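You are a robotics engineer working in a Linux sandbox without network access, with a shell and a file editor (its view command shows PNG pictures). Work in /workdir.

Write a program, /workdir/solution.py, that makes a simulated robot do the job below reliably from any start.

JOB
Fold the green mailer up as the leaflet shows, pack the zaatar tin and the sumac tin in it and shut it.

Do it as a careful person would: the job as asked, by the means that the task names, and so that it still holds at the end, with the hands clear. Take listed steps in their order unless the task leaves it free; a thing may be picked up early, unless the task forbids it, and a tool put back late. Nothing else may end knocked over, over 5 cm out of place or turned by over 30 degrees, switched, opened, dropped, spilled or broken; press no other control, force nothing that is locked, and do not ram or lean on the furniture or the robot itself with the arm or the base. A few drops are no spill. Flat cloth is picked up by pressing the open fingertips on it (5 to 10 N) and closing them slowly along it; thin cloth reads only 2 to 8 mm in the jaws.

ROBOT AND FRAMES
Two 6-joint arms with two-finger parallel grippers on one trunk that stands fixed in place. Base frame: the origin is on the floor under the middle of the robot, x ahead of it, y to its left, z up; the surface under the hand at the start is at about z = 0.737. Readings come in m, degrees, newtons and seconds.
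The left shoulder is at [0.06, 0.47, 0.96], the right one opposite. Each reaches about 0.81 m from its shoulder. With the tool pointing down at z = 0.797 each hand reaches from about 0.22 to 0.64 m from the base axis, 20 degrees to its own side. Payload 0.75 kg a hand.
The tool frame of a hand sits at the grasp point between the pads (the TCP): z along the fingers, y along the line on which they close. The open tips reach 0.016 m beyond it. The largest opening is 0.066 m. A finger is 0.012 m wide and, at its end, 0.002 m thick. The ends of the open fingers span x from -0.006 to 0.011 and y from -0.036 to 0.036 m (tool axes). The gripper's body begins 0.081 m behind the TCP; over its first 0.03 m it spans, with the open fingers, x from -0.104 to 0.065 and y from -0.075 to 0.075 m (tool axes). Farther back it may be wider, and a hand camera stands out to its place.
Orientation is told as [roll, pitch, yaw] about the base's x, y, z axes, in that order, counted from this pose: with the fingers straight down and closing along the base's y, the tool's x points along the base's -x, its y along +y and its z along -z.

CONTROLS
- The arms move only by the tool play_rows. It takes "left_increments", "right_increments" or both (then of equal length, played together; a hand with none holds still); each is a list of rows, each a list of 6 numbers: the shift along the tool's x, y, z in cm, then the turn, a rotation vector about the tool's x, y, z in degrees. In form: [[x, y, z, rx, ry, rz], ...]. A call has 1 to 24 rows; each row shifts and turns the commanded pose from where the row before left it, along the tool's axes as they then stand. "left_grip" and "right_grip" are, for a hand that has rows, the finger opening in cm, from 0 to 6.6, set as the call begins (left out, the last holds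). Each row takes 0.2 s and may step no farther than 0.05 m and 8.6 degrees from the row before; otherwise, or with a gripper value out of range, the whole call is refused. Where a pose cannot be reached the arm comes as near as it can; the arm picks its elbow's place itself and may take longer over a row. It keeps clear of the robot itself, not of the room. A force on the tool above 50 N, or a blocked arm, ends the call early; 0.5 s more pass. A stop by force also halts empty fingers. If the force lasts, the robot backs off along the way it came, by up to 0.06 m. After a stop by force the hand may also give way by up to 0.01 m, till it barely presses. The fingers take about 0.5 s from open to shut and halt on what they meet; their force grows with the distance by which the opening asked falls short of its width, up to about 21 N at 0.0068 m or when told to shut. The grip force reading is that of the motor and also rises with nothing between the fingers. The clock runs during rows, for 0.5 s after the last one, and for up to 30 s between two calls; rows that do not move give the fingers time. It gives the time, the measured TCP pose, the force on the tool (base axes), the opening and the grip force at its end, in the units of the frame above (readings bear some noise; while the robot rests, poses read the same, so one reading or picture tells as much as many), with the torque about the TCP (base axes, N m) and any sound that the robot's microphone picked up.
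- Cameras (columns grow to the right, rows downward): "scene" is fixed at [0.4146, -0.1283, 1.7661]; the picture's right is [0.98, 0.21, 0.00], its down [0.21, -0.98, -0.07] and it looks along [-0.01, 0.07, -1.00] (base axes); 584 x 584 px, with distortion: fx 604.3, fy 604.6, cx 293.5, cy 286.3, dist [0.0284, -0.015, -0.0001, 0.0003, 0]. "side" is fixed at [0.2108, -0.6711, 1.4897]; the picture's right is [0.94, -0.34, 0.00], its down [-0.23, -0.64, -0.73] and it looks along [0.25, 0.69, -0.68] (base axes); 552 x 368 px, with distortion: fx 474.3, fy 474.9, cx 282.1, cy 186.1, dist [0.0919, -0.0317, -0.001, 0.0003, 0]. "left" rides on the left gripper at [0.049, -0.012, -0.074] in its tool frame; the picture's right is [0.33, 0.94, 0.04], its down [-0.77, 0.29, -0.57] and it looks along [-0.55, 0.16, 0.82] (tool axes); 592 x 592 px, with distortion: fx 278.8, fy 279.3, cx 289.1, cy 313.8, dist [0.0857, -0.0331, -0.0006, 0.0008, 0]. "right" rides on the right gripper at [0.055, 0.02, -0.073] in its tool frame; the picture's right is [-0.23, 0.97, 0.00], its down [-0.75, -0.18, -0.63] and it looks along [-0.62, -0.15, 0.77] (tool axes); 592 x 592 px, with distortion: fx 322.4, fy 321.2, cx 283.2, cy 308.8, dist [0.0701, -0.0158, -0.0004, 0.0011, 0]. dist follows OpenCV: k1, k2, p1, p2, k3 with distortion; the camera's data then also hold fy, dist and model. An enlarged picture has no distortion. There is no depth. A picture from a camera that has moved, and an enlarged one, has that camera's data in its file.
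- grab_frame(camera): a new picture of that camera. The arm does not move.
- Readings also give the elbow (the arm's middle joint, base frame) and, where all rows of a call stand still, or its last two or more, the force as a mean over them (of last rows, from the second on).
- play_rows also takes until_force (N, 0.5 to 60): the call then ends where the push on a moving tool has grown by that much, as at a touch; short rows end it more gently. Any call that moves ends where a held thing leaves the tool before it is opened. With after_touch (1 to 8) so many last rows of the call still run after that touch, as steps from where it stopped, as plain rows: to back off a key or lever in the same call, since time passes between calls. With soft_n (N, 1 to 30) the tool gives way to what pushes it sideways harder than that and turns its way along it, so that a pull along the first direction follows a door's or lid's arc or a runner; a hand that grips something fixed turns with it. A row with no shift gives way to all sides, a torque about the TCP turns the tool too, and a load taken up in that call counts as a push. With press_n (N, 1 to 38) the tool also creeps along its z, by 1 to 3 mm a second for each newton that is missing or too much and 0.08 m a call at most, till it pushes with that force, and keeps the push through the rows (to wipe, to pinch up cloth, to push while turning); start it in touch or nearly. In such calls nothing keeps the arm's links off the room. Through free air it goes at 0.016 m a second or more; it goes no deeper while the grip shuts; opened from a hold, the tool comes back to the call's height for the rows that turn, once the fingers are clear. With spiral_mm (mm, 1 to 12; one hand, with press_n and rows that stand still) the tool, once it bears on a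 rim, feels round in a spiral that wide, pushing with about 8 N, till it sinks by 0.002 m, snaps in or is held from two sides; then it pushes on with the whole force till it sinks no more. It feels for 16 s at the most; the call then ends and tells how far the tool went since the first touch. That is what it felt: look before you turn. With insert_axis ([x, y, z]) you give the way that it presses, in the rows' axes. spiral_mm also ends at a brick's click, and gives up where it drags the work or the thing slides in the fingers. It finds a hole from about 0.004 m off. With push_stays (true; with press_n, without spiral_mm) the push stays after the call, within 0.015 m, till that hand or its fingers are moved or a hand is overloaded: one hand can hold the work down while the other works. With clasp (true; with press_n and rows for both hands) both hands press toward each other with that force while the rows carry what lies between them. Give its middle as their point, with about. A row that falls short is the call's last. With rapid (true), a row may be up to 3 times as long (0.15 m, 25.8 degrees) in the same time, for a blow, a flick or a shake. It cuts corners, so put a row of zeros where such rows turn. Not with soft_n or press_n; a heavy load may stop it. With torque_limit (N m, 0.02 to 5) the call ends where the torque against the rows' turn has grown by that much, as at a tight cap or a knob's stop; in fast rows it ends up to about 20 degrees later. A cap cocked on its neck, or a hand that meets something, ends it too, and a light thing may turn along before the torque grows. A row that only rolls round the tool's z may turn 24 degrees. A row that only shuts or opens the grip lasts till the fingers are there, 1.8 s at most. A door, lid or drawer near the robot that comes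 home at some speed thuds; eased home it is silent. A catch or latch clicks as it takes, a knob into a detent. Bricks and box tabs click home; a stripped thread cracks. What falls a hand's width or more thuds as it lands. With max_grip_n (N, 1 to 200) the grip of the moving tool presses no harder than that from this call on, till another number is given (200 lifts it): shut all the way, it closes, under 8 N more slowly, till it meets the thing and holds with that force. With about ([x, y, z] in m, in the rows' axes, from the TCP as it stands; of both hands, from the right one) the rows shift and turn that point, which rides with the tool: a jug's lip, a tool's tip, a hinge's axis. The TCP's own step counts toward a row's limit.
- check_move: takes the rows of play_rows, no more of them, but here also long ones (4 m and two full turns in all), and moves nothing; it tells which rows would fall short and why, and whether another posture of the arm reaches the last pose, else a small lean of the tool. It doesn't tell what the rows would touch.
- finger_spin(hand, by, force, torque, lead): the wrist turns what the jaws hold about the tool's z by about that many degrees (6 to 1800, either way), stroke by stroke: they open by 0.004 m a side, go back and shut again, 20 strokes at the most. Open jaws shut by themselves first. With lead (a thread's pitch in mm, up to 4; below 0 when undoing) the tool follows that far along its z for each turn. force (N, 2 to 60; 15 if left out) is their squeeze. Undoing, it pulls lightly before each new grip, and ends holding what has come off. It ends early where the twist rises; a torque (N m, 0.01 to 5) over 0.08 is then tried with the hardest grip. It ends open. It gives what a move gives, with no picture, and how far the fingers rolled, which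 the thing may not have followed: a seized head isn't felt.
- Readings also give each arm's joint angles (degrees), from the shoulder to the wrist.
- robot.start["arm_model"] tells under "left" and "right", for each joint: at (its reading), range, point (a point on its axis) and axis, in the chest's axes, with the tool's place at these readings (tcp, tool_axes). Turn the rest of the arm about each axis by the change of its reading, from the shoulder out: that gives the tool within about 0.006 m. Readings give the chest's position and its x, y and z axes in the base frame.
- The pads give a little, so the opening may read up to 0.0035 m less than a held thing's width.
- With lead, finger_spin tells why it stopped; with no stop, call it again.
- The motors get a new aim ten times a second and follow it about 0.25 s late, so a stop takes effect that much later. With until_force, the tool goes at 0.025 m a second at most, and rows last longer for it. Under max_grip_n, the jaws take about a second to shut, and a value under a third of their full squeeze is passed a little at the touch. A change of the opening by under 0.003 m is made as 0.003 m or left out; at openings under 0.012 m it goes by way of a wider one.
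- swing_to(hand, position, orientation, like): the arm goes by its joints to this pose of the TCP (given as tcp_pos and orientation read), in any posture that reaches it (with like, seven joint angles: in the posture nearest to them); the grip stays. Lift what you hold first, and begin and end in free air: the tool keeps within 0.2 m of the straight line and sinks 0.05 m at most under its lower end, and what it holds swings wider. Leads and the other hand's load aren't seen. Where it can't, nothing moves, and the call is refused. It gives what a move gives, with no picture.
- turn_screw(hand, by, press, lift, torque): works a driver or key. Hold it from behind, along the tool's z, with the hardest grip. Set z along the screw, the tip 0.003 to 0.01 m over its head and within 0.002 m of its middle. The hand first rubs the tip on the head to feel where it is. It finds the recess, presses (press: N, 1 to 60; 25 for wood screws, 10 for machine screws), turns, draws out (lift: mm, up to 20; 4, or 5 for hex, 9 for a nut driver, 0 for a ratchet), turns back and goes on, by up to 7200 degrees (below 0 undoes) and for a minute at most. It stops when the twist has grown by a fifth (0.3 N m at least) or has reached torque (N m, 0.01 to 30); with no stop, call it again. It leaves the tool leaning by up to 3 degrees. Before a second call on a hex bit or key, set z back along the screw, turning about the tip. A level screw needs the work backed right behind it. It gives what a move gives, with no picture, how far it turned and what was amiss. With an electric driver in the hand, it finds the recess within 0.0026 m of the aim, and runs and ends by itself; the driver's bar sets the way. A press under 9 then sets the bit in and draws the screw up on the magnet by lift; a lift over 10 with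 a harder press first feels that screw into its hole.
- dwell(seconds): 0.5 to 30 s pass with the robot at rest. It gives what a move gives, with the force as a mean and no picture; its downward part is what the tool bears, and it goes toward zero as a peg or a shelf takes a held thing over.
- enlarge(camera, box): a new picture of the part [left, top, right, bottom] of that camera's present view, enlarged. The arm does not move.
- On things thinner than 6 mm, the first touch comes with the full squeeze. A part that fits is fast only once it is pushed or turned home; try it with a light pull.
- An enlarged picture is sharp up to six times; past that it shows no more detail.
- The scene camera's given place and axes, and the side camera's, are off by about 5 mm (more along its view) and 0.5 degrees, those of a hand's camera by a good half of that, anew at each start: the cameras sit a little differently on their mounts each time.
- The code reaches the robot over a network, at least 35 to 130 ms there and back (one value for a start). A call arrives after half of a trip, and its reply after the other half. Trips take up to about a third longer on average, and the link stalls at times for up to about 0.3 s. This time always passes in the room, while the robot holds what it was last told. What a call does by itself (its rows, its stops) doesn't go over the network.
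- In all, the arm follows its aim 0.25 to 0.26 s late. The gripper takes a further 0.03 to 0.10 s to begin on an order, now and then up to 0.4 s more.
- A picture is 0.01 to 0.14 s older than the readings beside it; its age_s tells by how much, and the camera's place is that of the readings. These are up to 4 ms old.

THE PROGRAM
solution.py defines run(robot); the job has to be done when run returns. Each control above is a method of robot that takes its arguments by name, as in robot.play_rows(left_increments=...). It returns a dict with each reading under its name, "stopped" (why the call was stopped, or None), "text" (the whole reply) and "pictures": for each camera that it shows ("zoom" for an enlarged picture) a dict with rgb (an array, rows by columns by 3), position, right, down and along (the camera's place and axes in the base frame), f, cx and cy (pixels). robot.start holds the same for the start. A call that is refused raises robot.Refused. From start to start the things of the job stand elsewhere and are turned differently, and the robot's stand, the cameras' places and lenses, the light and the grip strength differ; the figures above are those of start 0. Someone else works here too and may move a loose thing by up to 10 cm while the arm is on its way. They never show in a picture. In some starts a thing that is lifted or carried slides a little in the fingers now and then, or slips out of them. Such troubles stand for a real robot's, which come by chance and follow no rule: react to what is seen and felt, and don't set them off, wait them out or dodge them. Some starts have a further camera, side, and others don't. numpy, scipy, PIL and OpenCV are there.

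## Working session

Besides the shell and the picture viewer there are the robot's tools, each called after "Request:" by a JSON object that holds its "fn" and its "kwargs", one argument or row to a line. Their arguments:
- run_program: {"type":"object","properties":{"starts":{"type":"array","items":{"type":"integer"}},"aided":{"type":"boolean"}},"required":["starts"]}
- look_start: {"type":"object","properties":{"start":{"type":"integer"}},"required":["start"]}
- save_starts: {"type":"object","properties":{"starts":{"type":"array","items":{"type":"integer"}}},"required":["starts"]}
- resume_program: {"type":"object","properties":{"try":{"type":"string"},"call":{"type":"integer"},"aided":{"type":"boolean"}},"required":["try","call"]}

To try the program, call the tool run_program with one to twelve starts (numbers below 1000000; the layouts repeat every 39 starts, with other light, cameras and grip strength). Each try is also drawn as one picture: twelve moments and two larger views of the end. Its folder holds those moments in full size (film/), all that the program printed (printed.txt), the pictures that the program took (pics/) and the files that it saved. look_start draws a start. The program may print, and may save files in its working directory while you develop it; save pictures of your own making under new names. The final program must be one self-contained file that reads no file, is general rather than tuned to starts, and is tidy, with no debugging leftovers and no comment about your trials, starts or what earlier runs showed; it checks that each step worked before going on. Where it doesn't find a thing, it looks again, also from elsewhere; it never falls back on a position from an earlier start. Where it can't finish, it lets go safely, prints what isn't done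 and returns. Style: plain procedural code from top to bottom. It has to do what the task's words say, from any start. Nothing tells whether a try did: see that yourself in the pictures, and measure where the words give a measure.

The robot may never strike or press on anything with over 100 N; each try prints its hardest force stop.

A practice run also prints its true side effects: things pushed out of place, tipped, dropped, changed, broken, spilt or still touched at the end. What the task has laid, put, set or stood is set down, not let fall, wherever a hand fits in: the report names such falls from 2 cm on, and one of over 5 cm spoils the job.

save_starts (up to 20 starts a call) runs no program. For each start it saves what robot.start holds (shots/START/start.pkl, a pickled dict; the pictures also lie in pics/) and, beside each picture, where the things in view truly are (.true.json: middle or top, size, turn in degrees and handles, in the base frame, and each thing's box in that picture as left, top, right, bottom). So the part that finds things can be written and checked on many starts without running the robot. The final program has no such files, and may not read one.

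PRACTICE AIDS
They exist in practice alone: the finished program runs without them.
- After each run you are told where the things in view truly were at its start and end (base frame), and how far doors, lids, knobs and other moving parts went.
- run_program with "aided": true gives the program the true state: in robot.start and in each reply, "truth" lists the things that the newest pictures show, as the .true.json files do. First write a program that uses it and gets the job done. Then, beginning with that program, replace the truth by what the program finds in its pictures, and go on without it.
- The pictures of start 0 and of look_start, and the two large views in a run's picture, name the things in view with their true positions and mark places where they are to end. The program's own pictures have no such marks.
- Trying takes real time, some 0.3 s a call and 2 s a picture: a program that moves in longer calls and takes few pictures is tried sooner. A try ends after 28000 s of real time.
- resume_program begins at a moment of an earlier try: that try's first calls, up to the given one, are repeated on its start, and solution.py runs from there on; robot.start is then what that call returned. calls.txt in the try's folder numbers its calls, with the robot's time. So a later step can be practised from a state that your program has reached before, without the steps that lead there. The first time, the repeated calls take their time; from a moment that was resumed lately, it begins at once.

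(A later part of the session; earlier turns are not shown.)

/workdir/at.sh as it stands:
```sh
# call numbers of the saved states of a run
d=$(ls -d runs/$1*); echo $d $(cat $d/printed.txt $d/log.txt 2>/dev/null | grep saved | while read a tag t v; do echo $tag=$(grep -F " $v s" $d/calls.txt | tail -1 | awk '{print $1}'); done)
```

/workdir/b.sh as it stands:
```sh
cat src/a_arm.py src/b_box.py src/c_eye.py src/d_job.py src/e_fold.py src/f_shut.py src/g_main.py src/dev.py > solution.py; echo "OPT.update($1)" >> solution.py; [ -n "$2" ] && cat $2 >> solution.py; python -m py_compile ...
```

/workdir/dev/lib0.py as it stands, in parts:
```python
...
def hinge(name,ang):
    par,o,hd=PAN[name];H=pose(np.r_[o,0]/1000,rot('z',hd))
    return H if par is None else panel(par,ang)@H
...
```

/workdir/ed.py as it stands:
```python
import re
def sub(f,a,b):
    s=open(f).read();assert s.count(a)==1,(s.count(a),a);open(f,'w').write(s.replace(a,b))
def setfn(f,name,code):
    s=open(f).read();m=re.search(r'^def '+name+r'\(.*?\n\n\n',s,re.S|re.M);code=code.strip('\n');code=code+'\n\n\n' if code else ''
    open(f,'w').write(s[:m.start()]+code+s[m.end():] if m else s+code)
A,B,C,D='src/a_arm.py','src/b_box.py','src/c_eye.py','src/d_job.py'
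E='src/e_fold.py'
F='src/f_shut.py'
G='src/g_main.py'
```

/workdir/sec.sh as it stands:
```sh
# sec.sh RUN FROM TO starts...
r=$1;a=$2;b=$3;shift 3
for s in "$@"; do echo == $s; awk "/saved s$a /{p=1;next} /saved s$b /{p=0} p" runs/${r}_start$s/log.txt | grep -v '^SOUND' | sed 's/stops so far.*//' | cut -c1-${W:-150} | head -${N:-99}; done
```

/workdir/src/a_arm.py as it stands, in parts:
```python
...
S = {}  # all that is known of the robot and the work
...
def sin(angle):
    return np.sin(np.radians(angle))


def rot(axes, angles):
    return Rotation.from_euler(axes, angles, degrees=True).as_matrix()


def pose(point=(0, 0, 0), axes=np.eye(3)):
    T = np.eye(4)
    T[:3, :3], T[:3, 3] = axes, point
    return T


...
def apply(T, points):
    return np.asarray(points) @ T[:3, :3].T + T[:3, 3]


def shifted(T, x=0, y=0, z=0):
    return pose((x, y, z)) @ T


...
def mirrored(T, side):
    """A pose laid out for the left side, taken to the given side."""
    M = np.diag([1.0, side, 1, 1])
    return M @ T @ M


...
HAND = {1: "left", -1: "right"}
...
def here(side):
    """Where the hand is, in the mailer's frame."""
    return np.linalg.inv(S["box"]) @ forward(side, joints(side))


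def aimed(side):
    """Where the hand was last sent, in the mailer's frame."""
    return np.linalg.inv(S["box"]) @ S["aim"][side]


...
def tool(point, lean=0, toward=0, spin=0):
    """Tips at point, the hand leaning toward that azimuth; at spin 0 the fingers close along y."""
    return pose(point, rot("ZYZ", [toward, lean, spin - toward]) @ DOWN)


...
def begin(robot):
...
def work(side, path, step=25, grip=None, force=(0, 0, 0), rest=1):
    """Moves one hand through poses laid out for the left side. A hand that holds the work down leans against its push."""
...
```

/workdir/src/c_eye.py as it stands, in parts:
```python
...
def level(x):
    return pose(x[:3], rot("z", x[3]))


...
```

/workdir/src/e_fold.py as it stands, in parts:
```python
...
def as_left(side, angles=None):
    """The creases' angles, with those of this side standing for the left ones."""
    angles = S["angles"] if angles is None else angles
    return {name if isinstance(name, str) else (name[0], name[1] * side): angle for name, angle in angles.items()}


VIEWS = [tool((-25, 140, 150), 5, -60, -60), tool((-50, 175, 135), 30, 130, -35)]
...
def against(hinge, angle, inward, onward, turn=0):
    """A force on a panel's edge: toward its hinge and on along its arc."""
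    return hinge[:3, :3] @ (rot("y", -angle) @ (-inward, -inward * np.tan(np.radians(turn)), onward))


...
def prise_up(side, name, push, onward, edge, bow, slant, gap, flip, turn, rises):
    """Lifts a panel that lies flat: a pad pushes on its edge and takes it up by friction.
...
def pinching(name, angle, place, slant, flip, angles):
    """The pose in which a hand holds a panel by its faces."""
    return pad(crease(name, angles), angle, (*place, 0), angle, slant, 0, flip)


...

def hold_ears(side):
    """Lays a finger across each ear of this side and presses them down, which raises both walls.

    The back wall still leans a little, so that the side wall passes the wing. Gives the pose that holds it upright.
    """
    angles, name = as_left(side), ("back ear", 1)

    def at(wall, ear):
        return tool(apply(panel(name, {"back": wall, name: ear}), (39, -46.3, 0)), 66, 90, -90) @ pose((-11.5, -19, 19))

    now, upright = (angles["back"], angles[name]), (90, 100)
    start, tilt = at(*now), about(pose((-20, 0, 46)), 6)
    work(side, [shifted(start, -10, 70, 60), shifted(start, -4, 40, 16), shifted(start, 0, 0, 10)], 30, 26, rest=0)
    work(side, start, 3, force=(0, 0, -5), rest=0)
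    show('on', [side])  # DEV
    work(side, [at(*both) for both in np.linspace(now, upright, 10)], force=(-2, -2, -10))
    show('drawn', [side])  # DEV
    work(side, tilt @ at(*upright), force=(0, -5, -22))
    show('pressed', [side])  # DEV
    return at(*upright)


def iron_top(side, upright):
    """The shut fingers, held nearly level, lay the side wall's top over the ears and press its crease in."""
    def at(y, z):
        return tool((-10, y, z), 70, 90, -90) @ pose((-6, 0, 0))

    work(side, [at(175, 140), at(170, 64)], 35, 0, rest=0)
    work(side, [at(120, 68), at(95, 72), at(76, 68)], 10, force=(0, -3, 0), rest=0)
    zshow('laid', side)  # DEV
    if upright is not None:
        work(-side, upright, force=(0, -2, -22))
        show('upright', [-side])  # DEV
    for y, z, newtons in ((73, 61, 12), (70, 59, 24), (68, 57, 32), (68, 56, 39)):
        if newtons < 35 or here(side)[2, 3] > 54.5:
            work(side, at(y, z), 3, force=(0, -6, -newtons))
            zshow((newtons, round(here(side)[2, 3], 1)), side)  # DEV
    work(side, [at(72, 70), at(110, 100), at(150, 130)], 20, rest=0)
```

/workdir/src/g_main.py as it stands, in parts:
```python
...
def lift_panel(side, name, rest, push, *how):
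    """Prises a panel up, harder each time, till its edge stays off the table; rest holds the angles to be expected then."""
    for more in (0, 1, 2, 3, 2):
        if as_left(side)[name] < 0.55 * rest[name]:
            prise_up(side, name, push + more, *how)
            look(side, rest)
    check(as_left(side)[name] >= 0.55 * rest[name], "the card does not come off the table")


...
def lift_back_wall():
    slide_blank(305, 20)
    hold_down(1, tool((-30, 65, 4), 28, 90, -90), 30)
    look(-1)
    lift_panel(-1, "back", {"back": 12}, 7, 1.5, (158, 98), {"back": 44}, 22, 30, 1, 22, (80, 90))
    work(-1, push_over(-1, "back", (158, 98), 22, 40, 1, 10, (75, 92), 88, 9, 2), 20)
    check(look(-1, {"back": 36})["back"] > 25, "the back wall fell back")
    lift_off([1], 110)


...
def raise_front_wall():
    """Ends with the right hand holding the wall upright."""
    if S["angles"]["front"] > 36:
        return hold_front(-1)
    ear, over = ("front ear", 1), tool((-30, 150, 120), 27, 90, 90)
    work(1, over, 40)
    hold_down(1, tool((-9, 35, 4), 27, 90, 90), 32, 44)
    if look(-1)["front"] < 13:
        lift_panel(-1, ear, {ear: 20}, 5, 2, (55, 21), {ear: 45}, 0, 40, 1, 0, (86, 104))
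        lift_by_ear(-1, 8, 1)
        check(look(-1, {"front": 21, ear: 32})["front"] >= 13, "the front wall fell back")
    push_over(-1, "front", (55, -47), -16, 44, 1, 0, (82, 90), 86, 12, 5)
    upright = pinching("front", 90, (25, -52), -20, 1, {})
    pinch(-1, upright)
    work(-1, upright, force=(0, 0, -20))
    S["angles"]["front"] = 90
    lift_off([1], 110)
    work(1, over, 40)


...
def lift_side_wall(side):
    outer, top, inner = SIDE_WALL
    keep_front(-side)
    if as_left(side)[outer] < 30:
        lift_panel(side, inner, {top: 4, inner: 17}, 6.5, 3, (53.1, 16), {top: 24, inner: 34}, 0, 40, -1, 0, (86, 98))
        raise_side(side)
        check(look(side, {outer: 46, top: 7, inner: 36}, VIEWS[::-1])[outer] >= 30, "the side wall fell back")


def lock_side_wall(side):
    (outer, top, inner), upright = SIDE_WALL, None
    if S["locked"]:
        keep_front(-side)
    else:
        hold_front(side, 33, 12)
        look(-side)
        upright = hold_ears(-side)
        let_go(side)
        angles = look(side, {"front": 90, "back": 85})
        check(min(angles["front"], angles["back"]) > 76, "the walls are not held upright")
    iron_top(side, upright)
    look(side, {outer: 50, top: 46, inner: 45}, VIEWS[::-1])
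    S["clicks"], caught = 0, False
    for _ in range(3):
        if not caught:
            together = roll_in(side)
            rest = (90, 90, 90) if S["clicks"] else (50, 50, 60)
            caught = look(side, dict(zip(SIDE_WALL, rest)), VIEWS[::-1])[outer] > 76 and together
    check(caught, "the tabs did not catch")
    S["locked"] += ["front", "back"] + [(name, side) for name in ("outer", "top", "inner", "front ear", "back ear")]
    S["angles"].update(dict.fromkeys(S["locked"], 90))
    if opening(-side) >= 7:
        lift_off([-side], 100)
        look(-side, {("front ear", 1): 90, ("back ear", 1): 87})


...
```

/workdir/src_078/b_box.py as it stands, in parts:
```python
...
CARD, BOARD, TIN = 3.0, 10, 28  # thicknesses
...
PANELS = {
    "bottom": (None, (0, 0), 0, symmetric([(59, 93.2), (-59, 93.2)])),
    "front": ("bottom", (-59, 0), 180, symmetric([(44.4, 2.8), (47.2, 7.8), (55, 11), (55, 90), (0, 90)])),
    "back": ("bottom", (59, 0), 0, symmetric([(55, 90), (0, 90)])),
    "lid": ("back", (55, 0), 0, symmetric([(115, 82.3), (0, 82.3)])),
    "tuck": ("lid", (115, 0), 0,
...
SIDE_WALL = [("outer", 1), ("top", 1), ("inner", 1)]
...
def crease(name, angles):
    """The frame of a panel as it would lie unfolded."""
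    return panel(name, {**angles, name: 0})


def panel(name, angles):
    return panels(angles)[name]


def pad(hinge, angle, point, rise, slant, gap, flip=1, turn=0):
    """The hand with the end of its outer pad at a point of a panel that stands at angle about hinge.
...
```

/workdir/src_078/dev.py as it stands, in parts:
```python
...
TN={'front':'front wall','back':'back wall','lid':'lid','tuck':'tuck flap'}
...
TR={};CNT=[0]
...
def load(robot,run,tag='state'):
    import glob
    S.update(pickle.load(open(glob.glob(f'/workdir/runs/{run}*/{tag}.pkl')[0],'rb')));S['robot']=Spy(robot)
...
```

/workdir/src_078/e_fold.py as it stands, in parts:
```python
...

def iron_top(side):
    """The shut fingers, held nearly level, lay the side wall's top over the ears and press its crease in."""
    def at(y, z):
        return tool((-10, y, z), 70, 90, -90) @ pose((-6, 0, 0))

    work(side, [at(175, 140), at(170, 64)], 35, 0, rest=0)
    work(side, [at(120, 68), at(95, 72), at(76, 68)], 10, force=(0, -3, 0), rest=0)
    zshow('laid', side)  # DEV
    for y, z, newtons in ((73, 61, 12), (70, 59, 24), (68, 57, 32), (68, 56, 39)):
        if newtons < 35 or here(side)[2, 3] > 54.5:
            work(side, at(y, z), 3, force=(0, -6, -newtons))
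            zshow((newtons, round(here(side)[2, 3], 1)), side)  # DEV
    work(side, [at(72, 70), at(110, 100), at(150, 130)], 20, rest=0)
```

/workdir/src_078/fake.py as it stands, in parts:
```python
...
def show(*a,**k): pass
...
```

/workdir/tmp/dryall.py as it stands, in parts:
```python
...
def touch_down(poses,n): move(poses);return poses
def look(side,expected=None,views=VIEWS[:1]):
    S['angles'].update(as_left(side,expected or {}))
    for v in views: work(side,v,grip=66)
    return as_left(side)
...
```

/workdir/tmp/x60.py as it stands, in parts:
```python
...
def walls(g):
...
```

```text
truly, at the start (base frame, m): green mailer middle [0.297, -0.265, 0.74], turned -78.0 degrees; zaatar tin middle [0.413, -0.004, 0.763], turned 159.0 degrees; green mailer inside top [0.301, -0.264, 0.741], turned -78.0 degrees; sumac tin middle [0.344, -0.005, 0.763], turned 97.0 degrees; narrow beech board middle [0.387, 0.0, 0.743], turned -97.0 degrees; green mailer left inner wall middle [0.259, -0.087, 0.74], turned to 0.0 degrees (shut 90.0, open 0.0); green mailer left wall top middle [0.266, -0.116, 0.74], turned to 0.0 degrees (shut 90.0, open 0.0); green mailer left outer wall middle [0.272, -0.146, 0.74], turned to -0.0 degrees (shut 90.0, open 0.0); green mailer left back ear middle [0.357, -0.134, 0.74], turned to 0.0 degrees (shut 90.0, open 0.0); green mailer left front ear middle [0.19, -0.169, 0.74], turned to -0.0 degrees (shut 90.0, open 0.0); green mailer left lid wing middle [0.445, -0.129, 0.74], turned to 0.0 degrees (shut 90.0, open 0.0); green mailer right wall top middle [0.328, -0.413, 0.74], turned to 0.0 degrees (shut 90.0, open 0.0); green mailer right outer wall middle [0.322, -0.383, 0.74], turned to -0.0 degrees (shut 90.0, open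 0.0); green mailer right inner wall middle [0.335, -0.443, 0.74], turned to 0.0 degrees (shut 90.0, open 0.0); green mailer right back ear middle [0.404, -0.361, 0.74], turned to 0.0 degrees (shut 90.0, open 0.0); green mailer right front ear middle [0.238, -0.396, 0.74], turned to -0.0 degrees (shut 90.0, open 0.0)
truly, at the end (base frame, m): green mailer middle [0.381, -0.04, 0.74], turned -95.0 degrees; zaatar tin middle [0.395, 0.329, 0.763], turned -166.0 degrees; green mailer inside top [0.385, -0.04, 0.741], turned -95.0 degrees; sumac tin middle [0.339, 0.288, 0.763], turned 132.0 degrees; green mailer left front ear middle [0.356, 0.06, 0.765], turned to 73.2 degrees (shut 90.0, open 0.0); green mailer left back ear middle [0.431, 0.049, 0.773], turned to 85.4 degrees (shut 90.0, open 0.0); green mailer left outer wall middle [0.391, 0.081, 0.74], turned to 0.4 degrees (shut 90.0, open 0.0); green mailer left wall top middle [0.394, 0.112, 0.74], turned to -0.3 degrees (shut 90.0, open 0.0); green mailer right inner wall middle [0.369, -0.179, 0.811], turned to 38.3 degrees (shut 90.0, open 0.0); green mailer front wall middle [0.323, -0.035, 0.767], turned to 92.3 degrees (shut 90.0, open 0.0); green mailer left lid wing middle [0.483, 0.054, 0.848], turned to 0.0 degrees (shut 90.0, open 0.0); green mailer back wall middle [0.448, -0.045, 0.766], turned to 72.3 degrees (shut 90.0, open 0.0); green mailer left inner wall middle [0.396, 0.142, 0.74], turned to 0.3 degrees (shut 90.0, open 0.0); green mailer right wall top middle [0.37, -0.174, 0.781], turned to 1.3 degrees (shut 90.0, open 0.0); green mailer right lid wing middle [0.466, -0.149, 0.849], turned to 1.3 degrees (shut 90.0, open 0.0); green mailer lid middle [0.474, -0.047, 0.847], turned to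 -0.3 degrees (shut 90.0, open 0.0)
truly, parts that move: green mailer left inner wall turns from 90 (shut) to 0 (open) degrees: 0 at the start, 0 to 0.5 on the way, 0.3 at the end; green mailer left wall top turns from 90 (shut) to 0 (open) degrees: 0 at the start, -0.4 to 0 on the way, -0.3 at the end; green mailer left outer wall turns from 90 (shut) to 0 (open) degrees: -0 at the start, -0.6 to 0.4 on the way, 0.4 at the end; green mailer left back ear turns from 90 (shut) to 0 (open) degrees: 0 at the start, -1.2 to 162.9 on the way, 85.4 at the end; green mailer left front ear turns from 90 (shut) to 0 (open) degrees: -0 at the start, -0 to 172 on the way, 73.2 at the end; green mailer left lid wing turns from 90 (shut) to 0 (open) degrees: 0 at the start, 0 to 0 on the way, 0 at the end; green mailer right wall top turns from 90 (shut) to 0 (open) degrees: 0 at the start, -1.8 to 11 on the way, 1.3 at the end; green mailer right outer wall turns from 90 (shut) to 0 (open) degrees: -0 at the start, -0 to 91.4 on the way, 44.8 at the end
FAIL t 748.6 the walls are not held upright lock_side_wall:1557
FAIL t 802.3 the walls are not held upright lock_side_wall:1557
FAIL t 855.1 the walls are not held upright lock_side_wall:1557

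start 36: the program ran to its end; ended at 757 s after 629 calls; force stops 0; side effects: tin board was pushed out of place; parcel left front ear is still touched; parcel left back ear is still touched; picture: runs/080_start36/film.png
truly, at the start (base frame, m): green mailer middle [0.366, -0.146, 0.74], turned -101.0 degrees; zaatar tin middle [0.288, 0.121, 0.762], turned 97.0 degrees; green mailer inside top [0.37, -0.147, 0.742], turned -101.0 degrees; sumac tin middle [0.379, 0.124, 0.762], turned -120.0 degrees; green mailer back wall middle [0.451, -0.163, 0.74], turned to -0.0 degrees (shut 90.0, open 0.0); green mailer right outer wall middle [0.342, -0.265, 0.74], turned to -0.0 degrees (shut 90.0, open 0.0); green mailer right back ear middle [0.427, -0.277, 0.74], turned to 0.0 degrees (shut 90.0, open 0.0); green mailer front wall middle [0.282, -0.129, 0.74], turned to 0.0 degrees (shut 90.0, open 0.0); green mailer right wall top middle [0.336, -0.295, 0.74], turned to 0.0 degrees (shut 90.0, open 0.0); green mailer right front ear middle [0.26, -0.243, 0.74], turned to -0.0 degrees (shut 90.0, open 0.0); green mailer right inner wall middle [0.33, -0.325, 0.74], turned to 0.0 degrees (shut 90.0, open 0.0); green mailer lid middle [0.534, -0.18, 0.74], turned to -0.0 degrees (shut 90.0, open 0.0); green mailer left outer wall middle [0.39, -0.028, 0.74], turned to -0.0 degrees (shut 90.0, open 0.0); green mailer right lid wing middle [0.515, -0.281, 0.74], turned to 0.0 degrees (shut 90.0, open 0.0); green mailer left back ear middle [0.473, -0.05, 0.74], turned to 0.0 degrees (shut 90.0, open 0.0); green mailer left front ear middle [0.306, -0.016, 0.74], turned to -0.0 degrees (shut 90.0, open 0.0)
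truly, at the end (base frame, m): green mailer middle [0.378, -0.013, 0.74], turned -90.0 degrees; zaatar tin middle [0.287, 0.266, 0.762], turned 97.0 degrees; green mailer inside top [0.382, -0.013, 0.742], turned -90.0 degrees; sumac tin middle [0.378, 0.268, 0.762], turned -120.0 degrees; green mailer left front ear middle [0.346, 0.078, 0.766], turned to 88.9 degrees (shut 90.0, open 0.0); green mailer left back ear middle [0.421, 0.078, 0.773], turned to 86.1 degrees (shut 90.0, open 0.0); green mailer left outer wall middle [0.378, 0.108, 0.74], turned to 0.1 degrees (shut 90.0, open 0.0); green mailer left wall top middle [0.378, 0.139, 0.74], turned to -0.2 degrees (shut 90.0, open 0.0); green mailer right inner wall middle [0.377, -0.152, 0.812], turned to 35.4 degrees (shut 90.0, open 0.0); green mailer front wall middle [0.32, -0.013, 0.768], turned to 91.8 degrees (shut 90.0, open 0.0); green mailer back wall middle [0.445, -0.013, 0.767], turned to 71.6 degrees (shut 90.0, open 0.0); green mailer left lid wing middle [0.473, 0.089, 0.848], turned to -0.0 degrees (shut 90.0, open 0.0); green mailer left inner wall middle [0.379, 0.169, 0.74], turned to 0.2 degrees (shut 90.0, open 0.0); green mailer right wall top middle [0.377, -0.147, 0.782], turned to 4.3 degrees (shut 90.0, open 0.0); green mailer lid middle [0.472, -0.014, 0.847], turned to -0.1 degrees (shut 90.0, open 0.0); green mailer right lid wing middle [0.472, -0.116, 0.849], turned to 1.3 degrees (shut 90.0, open 0.0)
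truly, parts that move: green mailer back wall turns from 90 (shut) to 0 (open) degrees: -0 at the start, -0 to 92.3 on the way, 71.6 at the end; green mailer right outer wall turns from 90 (shut) to 0 (open) degrees: -0 at the start, -0 to 91.7 on the way, 45.4 at the end; green mailer right back ear turns from 90 (shut) to 0 (open) degrees: 0 at the start, -1.3 to 167.2 on the way, 87.3 at the end; green mailer front wall turns from 90 (shut) to 0 (open) degrees: 0 at the start, 0 to 92 on the way, 91.8 at the end; green mailer right wall top turns from 90 (shut) to 0 (open) degrees: 0 at the start, -0.2 to 14.7 on the way, 4.3 at the end; green mailer right front ear turns from 90 (shut) to 0 (open) degrees: -0 at the start, -0 to 172 on the way, 90.9 at the end; green mailer right inner wall turns from 90 (shut) to 0 (open) degrees: 0 at the start, 0 to 72.8 on the way, 35.4 at the end; green mailer lid turns from 90 (shut) to 0 (open) degrees: -0 at the start, -1.4 to 14.3 on the way, -0.1 at the end
FAIL t 647.1 the walls are not held upright lock_side_wall:1557
FAIL t 701.6 the walls are not held upright lock_side_wall:1557
FAIL t 756.0 the walls are not held upright lock_side_wall:1557
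```

```bash
cd /workdir; for s in 17 13 30 2 36; do echo == $s; awk '/saved s8 /{p=1} /saved s9 /{p=0} p' runs/080_start$s/log.txt | grep -E '^on |^drawn|^pressed L|^laid|^upright|^level|^L2. front' | cut -c1-125 | tail -$([ $s = 2 -o $s = 36 ] && echo 3 || echo 7); done
```

```text
== 17
on Le[-2,-2,-2]F[-3,2,8] box[0,6,-3,1,0] bearL=88 outerR=45 topR=22 innerR=21 fearR=90 bearR=82
drawn Le[-2,2,-1]F[6,0,14]  back=90 fearL=93 bearL=97 outerR=44 bearR=86
pressed Le[0,6,-3]F[10,-3,12]  front=91 back=80 fearL=87 bearL=88 bearR=82
L27 front=90 back=79 fearL=90/87 topR=8/22 innerR=33/21 wingR=-6/1 281
laid Re[-1,-1,2]F[-4,-4,5] box[1,6,-3,1,0] outerR=90 topR=31 innerR=24 bearR=91
upright Le[-2,5,-1]F[-4,5,28]  front=89 fearL=88 bearL=90
level Re[0,-3,0]F[-2,-6,3] box[-1,6,-3,1,0] fearL=89 outerR=85 topR=77 innerR=28 bearR=89
== 13
on Le[-2,1,-1]F[-6,4,10] box[0,1,-1,0,0] back=62 lid=0 fearL=79
drawn Le[-2,2,-1]F[7,-1,15]  front=91 back=90 fearL=83 bearL=100 bearR=86
pressed Le[0,6,-3]F[10,-4,16]  front=92 back=78 fearL=77 bearL=89 bearR=85
L29 front=93 back=77 wingL=3/0 topR=9/6 innerR=29/32 [1, 3, 0] 47
laid Re[-1,5,4]F[-3,-4,6] box[0,-2,-1,1,0] outerR=90 topR=16 innerR=55 bearR=91
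upright Le[-6,1,-1]F[-5,4,31]  front=90 fearL=78 bearL=92
level Re[-1,0,-2]F[-4,-6,2] box[0,-1,-1,0,0] outerR=90 topR=59 innerR=49 bearR=90
== 30
on Le[-2,3,-2]F[-4,4,5] box[-2,5,-1,1,0] front=88 outerR=46 topR=7 innerR=33 fearR=91 bearR=85
drawn Le[-2,5,-2]F[4,1,14] box[-2,4,-1,1,0] back=89 fearL=90 bearL=94
pressed Le[-5,6,-4]F[6,-2,12] box[-5,5,-1,2,0] front=92 back=80 fearL=88 bearL=88
L26 front=90 back=79 bearL=84/89 [-3, 1, 1] 57
laid Re[3,-2,3]F[-5,-5,5] box[-2,4,-1,2,0] lid=0 bearL=89 outerR=90 topR=15 innerR=49 bearR=90
upright Le[-4,4,-2]F[-1,1,23]  front=90 fearL=90
level Re[1,1,0]F[-4,-7,2] box[-4,4,-1,1,0] back=84 topR=61 innerR=47
== 2
on Le[-4,1,-2]F[-6,4,8]  front=90 back=64 fearL=83 outerR=44
drawn Le[-1,2,-1]F[5,0,16]  front=91 back=85 fearL=94 bearL=97
pressed Le[0,5,-2]F[10,-4,12]  back=72 fearL=90 bearL=85
== 36
on Le[-3,0,-3]F[-6,3,9] box[0,0,0,1,0] back=63 lid=0 fearL=84 outerR=46
drawn Le[-4,1,-1]F[6,0,13]  back=87 fearL=91 bearL=96
pressed Le[-3,1,-2]F[10,-5,10]  front=91 back=72 fearL=89 bearL=86
```

```bash
cd /workdir && N=60 W=110 sh sec.sh 080 7 8 27; for s in 2 17 22 13 27 30 9 15 28 36; do echo $s $(grep -E "^\('in'|saved s(3|5|8|10) " runs/080_start$s/log.txt | sed -E "s/\('in', [0-9]+, (-?[0-9]+), (-?[0-9]+)\).*/\1,\2/; s/saved.*/|/"); done
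```

```text
== 27
L20 164
('in', 5, -9, -1)  front=89 fearR=91
top Re[-8,14,2]F[-4,-6,2] box[0,3,1,1,0]
L21 topR=4/-0 innerR=-3 178
('in', 5, -9, -1) 
top Re[-9,14,1]F[-5,-5,1] 
L22 topR=4/-0 innerR=-4/0 191
('in', 5, -9, -1) 
top Re[-10,15,2]F[-4,-5,1] 
L23 topR=4/-0 innerR=-1 177
('in', 5, -1, -1) box[0,4,1,1,0]
top Re[-11,16,2]F[-4,-5,1] 
L24 topR=4/-0 innerR=-4/-0 189
('in', 5, -7, 0) box[-1,3,1,1,0]
top Re[-10,15,1]F[-4,-5,1] box[0,3,1,1,0]
L25 topR=4/-0 innerR=1 184
FAIL t 581.7 the card does not come off the table lift_side_wall:1542 lift_panel:1464
L26 front=52? back=56? lid=1? tuck=-4? outerL=-2 topL=-1 innerL=8/0 fearL=87 bearL=88 wingL=23/0 topR=3/-0 [8,
L27 front=51? back=50? lid=9? tuck=2? wingL=11/0 outerR=1 topR=3/-0 innerR=-6/0 fearR=91 bearR=87 wingR=22/1 2
L28 back=55 wingL=3? topR=3/-0 wingR=21/1 [-6, 0, 1] 183
('in', 5, -1, -1) box[-1,4,1,0,0] back=56 fearL=88
top Re[-7,12,3]F[-4,-5,2] box[-1,3,1,0,0] front=91
L29 topR=4 innerR=-0 wingR=21/1 132
('in', 5, 0, -1) box[-1,3,1,1,0] front=89
top Re[-9,13,0]F[-4,-5,2] 
L30 topR=3/-1 innerR=-3 wingR=20/1 110
('in', 5, -1, -1) box[0,4,1,0,0]
top Re[-10,14,1]F[-4,-6,1] box[2,3,1,0,0]
L31 topR=3/-0 innerR=-4/-0 wingR=19/1 114
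('in', 5, -9, 0) box[0,4,1,0,0]
top Re[-12,13,0]F[-4,-6,1] 
L32 topR=4/-0 innerR=-3 wingR=19/1 118
('in', 5, -1, -1) 
top Re[-10,13,0]F[-3,-5,1] box[1,4,1,1,0] innerR=4
L33 topR=4/-1 innerR=0/4 wingR=19/1 120
FAIL t 738.0 the card does not come off the table lift_side_wall:1542 lift_panel:1464
L34 front=52? back=57? lid=1? tuck=29? outerL=-2 topL=0 innerL=6/0 fearL=85 bearL=89 wingL=21/0 topR=4/-1 inne
L35 front=52? back=53? lid=7? tuck=3? wingL=9/0 outerR=-2 topR=2 innerR=7 fearR=91 bearR=87 wingR=20/1 243
L36 wingL=3? wingR=19/1 [-4, 1, 1] 153
('in', 5, 2, -1) box[-1,4,1,1,0] back=58 fearL=87 innerR=3
top Re[-2,5,1]F[-2,-9,2]  front=90 topR=16 innerR=50
L37 topR=4 innerR=19 wingR=19/1 126
bent Re[-1,-1,3]F[-6,-8,8] box[0,2,1,1,0] lid=-0 outerR=90 topR=10 innerR=81 bearR=91
L38 outerR=45 topR=8/4 innerR=36/40 wingR=10? 326
2 0,1 0,1 | -2,-2 | 0,-2 |
17 0,1 0,1 | -1,-3 -1,-3 | -1,-3 1,-2 | -1,-3 |
22 -1,0 -1,0 | -1,-2 | 0,-2 |
13 0,1 0,1 | -1,-2 | -1,-2 | 0,-1 |
27 -1,2 | -1,-1 | -9,-1 -9,-1 -9,-1 -1,-1 -7,0 -1,-1 0,-1 -1,-1 -9,0 -1,-1 2,-1 |
30 -1,3 | 0,-2 -1,-1 | 0,0 0,-1 | -3,-3 |
9 -2,2 | -1,-1 | 1,0 |
15 1,1 0,1 | -2,-1 | 0,-2 |
28 -1,0 -1,0 | -2,-1 -2,-1 -2,-1 | -1,-1 -3,-2 |
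36 -2,1 -1,1 | -3,-1 | -1,-1 |
```

```bash
cd /workdir && cat > tmp/e.py <<'EOF'
from ed import *
setfn(E,'hold_ears','''
def hold_ears(side):
    """Lays a finger across each ear of this side and presses them down, which raises both walls.

    The back wall is left leaning a little, or the side wall would not pass the wing.
    """
    angles, name = as_left(side), ("back ear", 1)

    def at(wall, ear):
        contact = pose(apply(panel(name, {"back": wall, name: ear}), (39, -46.3, 0)), rot("y", -6))
        return contact @ tool((0, 0, 0), 66, 90, -90) @ pose((-11.5, -19, 19))

    now, upright = (angles["back"], angles[name]), (86, 100)
    start = at(*now)
    work(side, [shifted(start, -10, 70, 60), shifted(start, -4, 40, 16), shifted(start, 0, 0, 10)], 30, 26, rest=0)
    work(side, start, 3, force=(0, 0, -5), rest=0)
    show('on', [side])  # DEV
    work(side, [at(*both) for both in np.linspace(now, upright, 10)], force=(-2, -2, -10))
    show('drawn', [side])  # DEV
    work(side, at(*upright), force=(0, -5, -22))
    show('pressed', [side])  # DEV
''')
sub(E,'def iron_top(side, upright):','def iron_top(side):')
sub(E,'''    if upright is not None:
        work(-side, upright, force=(0, -2, -22))
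        show('upright', [-side])  # DEV
''','')
sub(G,'(outer, top, inner), upright = SIDE_WALL, None','outer, top, inner = SIDE_WALL')
sub(G,'upright = hold_ears(-side)','hold_ears(-side)')
sub(G,'iron_top(side, upright)','iron_top(side)')
sub(G,'"back": 85})','"back": 87})')
sub(G,'{"back": 12}, 7, 1.5,','{"back": 12}, 8, 1.5,')
sub(G,'{ear: 20}, 5, 2, (55, 21), {ear: 45}, 0, 40, 1, 0, (86, 104))','{ear: 20}, 6, 2, (55, 21), {ear: 45}, 0, 50, 1, 0, (84, 102))')
sub(G,'6.5, 3, (53.1, 16), {top: 24, inner: 34}, 0, 40, -1, 0, (86, 98))','7, 3, (53.1, 16), {top: 24, inner: 34}, 0, 60, -1, 0, (84, 98))')
sub(G,'for more in (0, 1, 2, 3, 2):','for more in (0, 1, 2, 0, 2):')
EOF
PYTHONPATH=. python tmp/e.py; cat > tmp/t12.py <<'EOF'
exec(open('src/fake.py').read())
def zshow(*a): pass
def check(*a): pass
S['box']=level((390,-30,743,0));S['clicks']=0
outer,top,inner=SIDE_WALL;ear=('front ear',1)
S['angles']=dict.fromkeys(list(PANELS)[1:],0);S['angles'].update(back=68)
work(1,tool((-9, 35, 4), 27, 90, 90),grip=44);work(-1,VIEWS[0]);print('ear')
S['skip']=[('front ear',-1),'front']
prise_up(-1,ear,6,2,(55, 21), {ear: 45}, 0, 50, 1, 0, (84, 102))
for g,back in((-1,58),(1,90)):
    S['angles'].update({'front':90,'back':back,**{(n,s):88 for n in('front ear','back ear') for s in HAND}});S['skip']=[('inner',g),'front']
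    work(g,VIEWS[0]);work(-g,pinching('front',90,(27,-51),-21,1,{}),grip=0);print('side',g)
    prise_up(g,inner,7, 3, (53.1, 16), {top: 24, inner: 34}, 0, 60, -1, 0, (84, 98))
EOF
python tmp/t12.py | grep -v '^[0-9]*  ' | cut -c1-150; sh at.sh 080_start27; sh b.sh "stop=1,run='080_start27',first=7,last=8,talk=1"
```

```text
ear
5 follow R:hand=(15,rail,13)
6 follow R:hand=(22,rail,0)
side -1
side 1
21 follow L:wingL=(7,cam,9)
runs/080_start27 s1=39 s2=104 s3=149 s4=194 s5=271 s6=302 s7=366 s8=665
```

```bash
cd /workdir && sed -i 's/0, 60, -1, 0, (84, 98))/0, 60, -1, 0, (84, 96))/' src/g_main.py && sh b.sh "stop=1,run='080_start27',first=7,last=8,talk=1"
```

```text
(no output)
```

Request:
{"fn": "resume_program", "kwargs": {
  "try": "080_start27",
  "call": 366,
  "aided": true
}}

```text
start 27: the program ran to its end; ended at 697 s after 199 calls; force stops 0; side effects: none; picture: runs/081_start27/film.png
truly, at the start (base frame, m): green mailer middle [0.327, -0.068, 0.741], turned -85.0 degrees; zaatar tin middle [0.282, 0.284, 0.764], turned -113.0 degrees; green mailer inside top [0.331, -0.067, 0.742], turned -85.0 degrees; sumac tin middle [0.355, 0.295, 0.764], turned 153.0 degrees; green mailer front wall middle [0.241, -0.075, 0.741], turned to 0.0 degrees (shut 90.0, open 0.0); narrow beech board middle [0.328, 0.286, 0.744], turned 80.0 degrees; green mailer left outer wall middle [0.317, 0.053, 0.741], turned to -0.0 degrees (shut 90.0, open 0.0); green mailer left front ear middle [0.233, 0.041, 0.741], turned to -0.0 degrees (shut 90.0, open 0.0); green mailer back wall middle [0.414, -0.061, 0.741], turned to -0.0 degrees (shut 90.0, open 0.0); green mailer left wall top middle [0.315, 0.084, 0.741], turned to 0.0 degrees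 (shut 90.0, open 0.0); green mailer right front ear middle [0.252, -0.19, 0.741], turned to -0.0 degrees (shut 90.0, open 0.0); green mailer right outer wall middle [0.337, -0.188, 0.741], turned to -0.0 degrees (shut 90.0, open 0.0); green mailer left back ear middle [0.403, 0.055, 0.741], turned to 0.0 degrees (shut 90.0, open 0.0); green mailer left inner wall middle [0.312, 0.114, 0.741], turned to 0.0 degrees (shut 90.0, open 0.0); green mailer right wall top middle [0.34, -0.219, 0.741], turned to 0.0 degrees (shut 90.0, open 0.0); green mailer right back ear middle [0.422, -0.176, 0.741], turned to 0.0 degrees (shut 90.0, open 0.0)
truly, at the end (base frame, m): green mailer middle [0.383, -0.029, 0.741], turned -91.0 degrees; zaatar tin middle [0.282, 0.284, 0.764], turned -113.0 degrees; green mailer inside top [0.387, -0.029, 0.742], turned -91.0 degrees; sumac tin middle [0.355, 0.295, 0.764], turned 153.0 degrees; green mailer right lid wing middle [0.445, -0.132, 0.855], turned to 1.3 degrees (shut 90.0, open 0.0); green mailer left lid wing middle [0.45, 0.072, 0.855], turned to 0.0 degrees (shut 90.0, open 0.0); green mailer right wall top middle [0.381, -0.119, 0.796], turned to 82.3 degrees (shut 90.0, open 0.0); green mailer right outer wall middle [0.381, -0.122, 0.768], turned to 89.5 degrees (shut 90.0, open 0.0); green mailer right inner wall middle [0.381, -0.115, 0.77], turned to 96.9 degrees (shut 90.0, open 0.0); green mailer right front ear middle [0.348, -0.118, 0.767], turned to 89.5 degrees (shut 90.0, open 0.0); green mailer left front ear middle [0.353, 0.062, 0.767], turned to 89.9 degrees (shut 90.0, open 0.0); green mailer right back ear middle [0.416, -0.12, 0.768], turned to 89.5 degrees (shut 90.0, open 0.0); green mailer left back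 ear middle [0.42, 0.061, 0.768], turned to 88.9 degrees (shut 90.0, open 0.0); green mailer tuck flap middle [0.451, -0.03, 0.934], turned to -0.0 degrees (shut 90.0, open 0.0); green mailer lid middle [0.448, -0.03, 0.853], turned to 0.2 degrees (shut 90.0, open 0.0); green mailer left wall top middle [0.387, 0.123, 0.741], turned to -0.4 degrees (shut 90.0, open 0.0)
truly, parts that move: green mailer front wall turns from 90 (shut) to 0 (open) degrees: 0 at the start, 0 to 90 on the way, 90 at the end; green mailer left outer wall turns from 90 (shut) to 0 (open) degrees: -0 at the start, -1 to 0.5 on the way, 0.5 at the end; green mailer left front ear turns from 90 (shut) to 0 (open) degrees: -0 at the start, -0 to 172 on the way, 89.9 at the end; green mailer back wall turns from 90 (shut) to 0 (open) degrees: -0 at the start, -0 to 92.3 on the way, 87.2 at the end; green mailer left wall top turns from 90 (shut) to 0 (open) degrees: 0 at the start, -0.5 to 0.2 on the way, -0.4 at the end; green mailer right front ear turns from 90 (shut) to 0 (open) degrees: -0 at the start, -0 to 172 on the way, 89.5 at the end; green mailer right outer wall turns from 90 (shut) to 0 (open) degrees: -0 at the start, -0 to 92.2 on the way, 89.5 at the end; green mailer left back ear turns from 90 (shut) to 0 (open) degrees: 0 at the start, -1.6 to 170.4 on the way, 88.9 at the end
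L20 170
('in', 5, 0, -1)  front=89 fearR=91
top Re[-8,14,2]F[-5,-6,2] box[0,3,1,1,0]
L21 topR=4/-1 innerR=-4/-0 181
('in', 5, 1, -1) box[0,4,1,1,0]
top Re[-10,16,2]F[-4,-6,1] box[0,3,1,1,0]
L22 topR=3/-0 innerR=-1 192
('in', 5, 1, -1) box[-1,4,1,1,0] front=88
top Re[0,7,5]F[-2,-9,5]  front=90 topR=12 innerR=54
L23 topR=4 innerR=22 193
bent Re[0,3,10]F[-10,-14,20]  front=87 back=56 outerR=92 topR=8 innerR=70 fearR=143 bearR=96
L24 outerR=46 topR=7/2 innerR=28/35 402
saved s8 t 555.3
L25 topR=7/1 innerR=28/35 64
on Le[-4,-1,-2]F[-5,3,7] box[0,4,1,1,0] front=88 outerR=46 topR=1 innerR=35 fearR=91 bearR=86
drawn Le[-1,0,-1]F[6,-2,14]  back=84 fearL=94 bearL=98
pressed Le[-2,2,-2]F[9,-4,13]  fearL=92 bearL=96
L26 front=89 back=82 bearL=90/96 topR=9/1 innerR=29/35 88
laid Re[2,3,6]F[-4,-4,5] box[-1,2,1,1,0] front=89 outerR=90 topR=10 innerR=55 bearR=90
(12, np.float64(64.8)) Re[-10,4,-2]F[-3,-3,12]  topR=13 innerR=89
(24, np.float64(63.6)) Re[-10,3,-1]F[-2,-2,25]  topR=26 innerR=78
(32, np.float64(58.6)) Re[-10,-2,-4]F[1,-2,31]  outerR=83 topR=78 innerR=37 bearR=88
(39, np.float64(58.0)) Re[-10,-2,-4]F[2,2,39]  topR=82 innerR=29
L27 bearL=92/96 outerR=49? topR=47/42 innerR=43 311
level Re[0,1,3]F[-4,-7,1] box[-3,2,1,1,0] outerR=80 topR=54 innerR=55
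(40, 40) Re[-1,-1,0]F[-4,-6,2]  outerR=88 topR=56 innerR=67 bearR=89
(40, 40) Re[-1,-2,-1]F[0,1,4]  outerR=86 topR=69 innerR=73
(32, 30) Re[-1,-1,0]F[1,2,4]  outerR=89 topR=76 innerR=79
(24, 24) Re[0,-1,0]F[0,2,4]  topR=79 innerR=86 fearR=89
STOP Le[-3,2,-2]F[0,0,3] Re[0,-3,0]F[-2,-1,2]  topR=73 innerR=98 stopped in row 2 (right hand): the held thing left the tool; the commanded pose is now the measured one
(16, 16) Re[0,0,-1]F[3,6,-2]  fearL=90 bearL=91
('shut', 8.8) Re[0,0,-3]F[5,7,-6] box[-3,3,1,1,0] outerR=90 topR=69 innerR=111
(15, 0, 8.4, 9) Re[-2,0,-1]F[-1,-1,17] box[-4,3,1,1,0] bearL=89 topR=72 innerR=108
(28, 0, 8.4, 9) Re[-2,0,2]F[-5,-11,32] 
(28, 6, 8.4, 7) Re[-2,0,0]F[7,7,14]  topR=76 innerR=104
(35, 8, 8.4, 3) Re[-3,0,-3]F[8,8,16]  topR=80 innerR=101
up Re[1,-1,0]F[0,1,-5] box[-5,2,1,1,0] fearL=89 bearL=88 topR=78
SOUND {'heard': 'click, click'}
pressed Re[-1,-1,-1]F[2,1,21]  topR=82 innerR=97 bearR=91 heard: click, click
L28 bearL=91/88 outerR=87 topR=87/82 innerR=102? [-3, 0, 0] 349
L29 lid=-5/0 fearL=89 bearL=89 wingL=4/0 topR=90/82 innerR=90/97 601
```

```bash
cd /workdir && cat > tmp/x.py <<'EOF'
def trial(side, name, push, onward, edge, bow, slant, gap, flip, turn, rises, pre, anchor):
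    angles = {**as_left(side), **dict.fromkeys(bow, 0)}
    hinge, (reach, along) = crease(name, angles), edge
    def at(part, out):
        point = apply(panel(name, {**angles, **{n: a * part for n, a in bow.items()}}), (reach + out, along, height))
        return pad(pose(point, hinge[:3, :3]), 0, (0, 0, 0), np.interp(part, (0, 1), rises), slant, gap, flip, turn)
    def follow(parts, inward, onward):
        work(side, [at(part, 0) for part in parts], 10, rest=0,
             force=[against(hinge, part * sum(bow.values()), inward, onward * min(1, 3 * part), turn) for part in parts])
    def st():
        a=[TR[TN[n,side]]['now'] for n in('outer','top','inner')];z=apply(panel(name,dict(zip(SIDE_WALL,a))),(53,0,0))[2]
        e=(here(side)-aimed(side))[:3,3]
        return '%.0f,%.0f h%.1f c%.1f |'%(e[0],e[1],here(side)[2,3]-height,z)
    height = 6 * abs(sin(slant)) - CARD / 2
    work(side, [shifted(at(0, 9), z=30), shifted(at(0, 9), z=9)], 35, gap)
    height += np.clip(touch_down({side: mirrored(at(0, 9), side)}, 4)[side][2, 3] - at(0, 9)[2, 3], -3, 3)
    o=[]
    for inward, down in [(5, 2)]+[(push,2)]*pre:
        work(side, at(0, 0), 3, force=against(hinge, 0, inward, -down, turn))
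    o.append(st())
    miss = (mirrored(here(side), side) - at(0, 0))[:3, 3] @ hinge[:3, :2]
    reach += np.clip(miss[0], -4, 3); along+=anchor*np.clip(miss[1],-4,4)
    for p in ((.07,),(.14,),(.21,.28)):
        follow(p, push, onward);o.append(st())
    print(push,onward,rises,pre,anchor,*o)
    follow((.2,.1),2,0)
    work(side, [at(0.1, 12), shifted(at(0.1, 12), z=20)], 15, rest=0)
def run(robot):
    begin(robot);load(robot,'080_start27','s7');look(-1)
    outer,top,inner=SIDE_WALL
    for push,onward,rises,pre,anchor in [(7,3,(84,96),0,0),(7,3,(84,96),1,0),(7,3,(84,96),1,1),(7,1,(84,96),1,1),(9,3,(84,96),1,1),(11,3,(84,96),1,1),(7,3,(80,96),1,1),(7,3,(86,104),1,1)]:
      for _ in range(2):
        trial(-1,inner,push,onward,(53.1, 16), {top: 24, inner: 34}, 0, 60, -1, 0, rises,pre,anchor)
EOF
sh b.sh "" tmp/x.py
```

```text
(no output)
```

Request:
{"fn": "resume_program", "kwargs": {
  "try": "080_start27",
  "call": 366,
  "aided": true
}}

```text
start 27: the program ran to its end; ended at 671 s after 351 calls; force stops 0; side effects: parcel front is still touched; picture: runs/082_start27/film.png
truly, at the start (base frame, m): green mailer middle [0.327, -0.068, 0.741], turned -85.0 degrees; zaatar tin middle [0.282, 0.284, 0.764], turned -113.0 degrees; green mailer inside top [0.331, -0.067, 0.742], turned -85.0 degrees; sumac tin middle [0.355, 0.295, 0.764], turned 153.0 degrees; green mailer front wall middle [0.241, -0.075, 0.741], turned to 0.0 degrees (shut 90.0, open 0.0); narrow beech board middle [0.328, 0.286, 0.744], turned 80.0 degrees; green mailer left outer wall middle [0.317, 0.053, 0.741], turned to -0.0 degrees (shut 90.0, open 0.0); green mailer left front ear middle [0.233, 0.041, 0.741], turned to -0.0 degrees (shut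 90.0, open 0.0); green mailer back wall middle [0.414, -0.061, 0.741], turned to -0.0 degrees (shut 90.0, open 0.0); green mailer left wall top middle [0.315, 0.084, 0.741], turned to 0.0 degrees (shut 90.0, open 0.0); green mailer right front ear middle [0.252, -0.19, 0.741], turned to -0.0 degrees (shut 90.0, open 0.0); green mailer right outer wall middle [0.337, -0.188, 0.741], turned to -0.0 degrees (shut 90.0, open 0.0); green mailer left back ear middle [0.403, 0.055, 0.741], turned to 0.0 degrees (shut 90.0, open 0.0); green mailer left inner wall middle [0.312, 0.114, 0.741], turned to 0.0 degrees (shut 90.0, open 0.0); green mailer right wall top middle [0.34, -0.219, 0.741], turned to 0.0 degrees (shut 90.0, open 0.0); green mailer right back ear middle [0.422, -0.176, 0.741], turned to 0.0 degrees (shut 90.0, open 0.0)
truly, at the end (base frame, m): green mailer middle [0.391, -0.023, 0.741], turned -89.0 degrees; zaatar tin middle [0.282, 0.284, 0.764], turned -113.0 degrees; green mailer inside top [0.395, -0.023, 0.742], turned -89.0 degrees; sumac tin middle [0.355, 0.295, 0.764], turned 153.0 degrees; green mailer left front ear middle [0.356, 0.066, 0.768], turned to 90.5 degrees (shut 90.0, open 0.0); green mailer right inner wall middle [0.394, -0.205, 0.743], turned to 1.3 degrees (shut 90.0, open 0.0); green mailer front wall middle [0.332, -0.024, 0.768], turned to 88.6 degrees (shut 90.0, open 0.0); green mailer right wall top middle [0.394, -0.175, 0.742], turned to 1.2 degrees (shut 90.0, open 0.0); green mailer right outer wall middle [0.393, -0.144, 0.741], turned to 0.8 degrees (shut 90.0, open 0.0); green mailer left outer wall middle [0.389, 0.098, 0.741], turned to 0.1 degrees (shut 90.0, open 0.0); green mailer right front ear middle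 [0.359, -0.113, 0.768], turned to 90.6 degrees (shut 90.0, open 0.0); green mailer left wall top middle [0.389, 0.129, 0.741], turned to -0.4 degrees (shut 90.0, open 0.0); green mailer left back ear middle [0.443, 0.068, 0.777], turned to 88.7 degrees (shut 90.0, open 0.0); green mailer right back ear middle [0.446, -0.114, 0.777], turned to 85.7 degrees (shut 90.0, open 0.0); green mailer left inner wall middle [0.388, 0.159, 0.741], turned to 0.3 degrees (shut 90.0, open 0.0); green mailer back wall middle [0.466, -0.022, 0.763], turned to 54.8 degrees (shut 90.0, open 0.0)
truly, parts that move: green mailer front wall turns from 90 (shut) to 0 (open) degrees: 0 at the start, 0 to 89.9 on the way, 88.6 at the end; green mailer left outer wall turns from 90 (shut) to 0 (open) degrees: -0 at the start, -0 to 0.1 on the way, 0.1 at the end; green mailer left front ear turns from 90 (shut) to 0 (open) degrees: -0 at the start, -0 to 90.6 on the way, 90.5 at the end; green mailer back wall turns from 90 (shut) to 0 (open) degrees: -0 at the start, -0 to 54.8 on the way, 54.8 at the end; green mailer left wall top turns from 90 (shut) to 0 (open) degrees: 0 at the start, -0.4 to 0 on the way, -0.4 at the end; green mailer right front ear turns from 90 (shut) to 0 (open) degrees: -0 at the start, -0 to 90.7 on the way, 90.6 at the end; green mailer right outer wall turns from 90 (shut) to 0 (open) degrees: -0 at the start, -0.1 to 3.2 on the way, 0.8 at the end; green mailer left back ear turns from 90 (shut) to 0 (open) degrees: 0 at the start, 0 to 88.8 on the way, 88.7 at the end
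7 3 (84, 96) 0 0 -1,-2 h4.2 c-0.0 | -1,0 h8.7 c4.0 | -0,-0 h11.7 c7.4 | 2,1 h21.1 c16.8 |
7 3 (84, 96) 0 0 -1,-1 h4.4 c1.1 | 0,0 h8.2 c5.0 | 1,-0 h12.4 c9.1 | 2,1 h19.4 c16.8 |
7 3 (84, 96) 1 0 -1,0 h3.6 c2.0 | -0,-0 h7.7 c6.2 | 1,-0 h11.2 c10.3 | 1,-1 h17.8 c16.9 |
7 3 (84, 96) 1 0 -1,0 h4.3 c2.7 | -0,0 h6.3 c5.1 | -0,-0 h10.8 c9.7 | 0,-0 h19.0 c17.9 |
7 3 (84, 96) 1 1 -0,1 h3.6 c2.0 | 1,0 h7.5 c5.8 | 2,0 h10.5 c9.2 | 2,0 h18.0 c17.1 |
7 3 (84, 96) 1 1 0,1 h4.5 c3.5 | 1,-0 h7.1 c6.3 | 1,-0 h10.7 c10.0 | 1,-0 h17.4 c17.5 |
7 1 (84, 96) 1 1 1,1 h4.2 c3.0 | 1,-0 h7.6 c6.4 | 1,1 h11.4 c10.6 | 1,1 h19.1 c18.7 |
7 1 (84, 96) 1 1 -1,2 h5.1 c2.6 | 1,-0 h7.3 c5.0 | 1,-0 h10.7 c8.6 | 1,-1 h16.8 c15.4 |
9 3 (84, 96) 1 1 -1,2 h4.5 c2.8 | 1,-0 h7.0 c6.0 | 1,-0 h10.0 c9.0 | 2,0 h18.7 c17.8 |
9 3 (84, 96) 1 1 -0,2 h4.7 c2.1 | 1,0 h7.7 c5.3 | 0,-0 h10.5 c8.4 | 2,0 h17.7 c15.7 |
11 3 (84, 96) 1 1 1,3 h4.3 c3.1 | 1,-0 h7.4 c6.3 | 2,0 h11.5 c10.5 | 2,1 h18.2 c17.5 |
11 3 (84, 96) 1 1 -0,3 h5.1 c2.5 | 3,0 h8.3 c6.1 | 3,0 h12.0 c9.8 | 4,1 h18.6 c17.0 |
7 3 (80, 96) 1 1 2,3 h6.2 c2.7 | 3,0 h9.7 c6.4 | 2,-0 h11.7 c9.1 | 3,1 h19.5 c17.5 |
7 3 (80, 96) 1 1 2,3 h7.2 c1.8 | 3,0 h11.2 c6.0 | 4,0 h13.6 c8.7 | 4,0 h20.1 c16.0 |
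7 3 (86, 104) 1 1 0,3 h4.3 c1.9 | 1,0 h8.1 c6.3 | 2,0 h11.6 c10.2 | 2,1 h18.1 c17.8 |
7 3 (86, 104) 1 1 0,3 h4.7 c2.9 | 2,1 h7.9 c6.4 | 3,1 h11.1 c10.1 | 3,1 h16.6 c16.3 |
```

```bash
cd /workdir && python - <<'EOF'
s=open('tmp/x.py').read()
s=s.replace("((.07,),(.14,),(.21,.28))","np.linspace(0,1,15)[1:].reshape(7,2)")
s=s.replace("'%.0f,%.0f h%.1f c%.1f |'%(e[0],e[1],here(side)[2,3]-height,z)","'%s d%.1f %s F%s\\n'%(e.round(),apply(here(side),(0,-30,0))[2]-height-z,np.round(a),np.round(S['reply']['right_wrist_force']))")
s=s[:s.index("    for push,onward,rises,pre")]+"    trial(-1,inner,10,3,(53.1, 16), {top: 24, inner: 34}, 0, 60, -1, 0, (84,96),0,0);look(-1);show('end')\n"
open('tmp/x.py','w').write(s)
EOF
sh b.sh "talk=1" tmp/x.py
```

```text
(no output)
```

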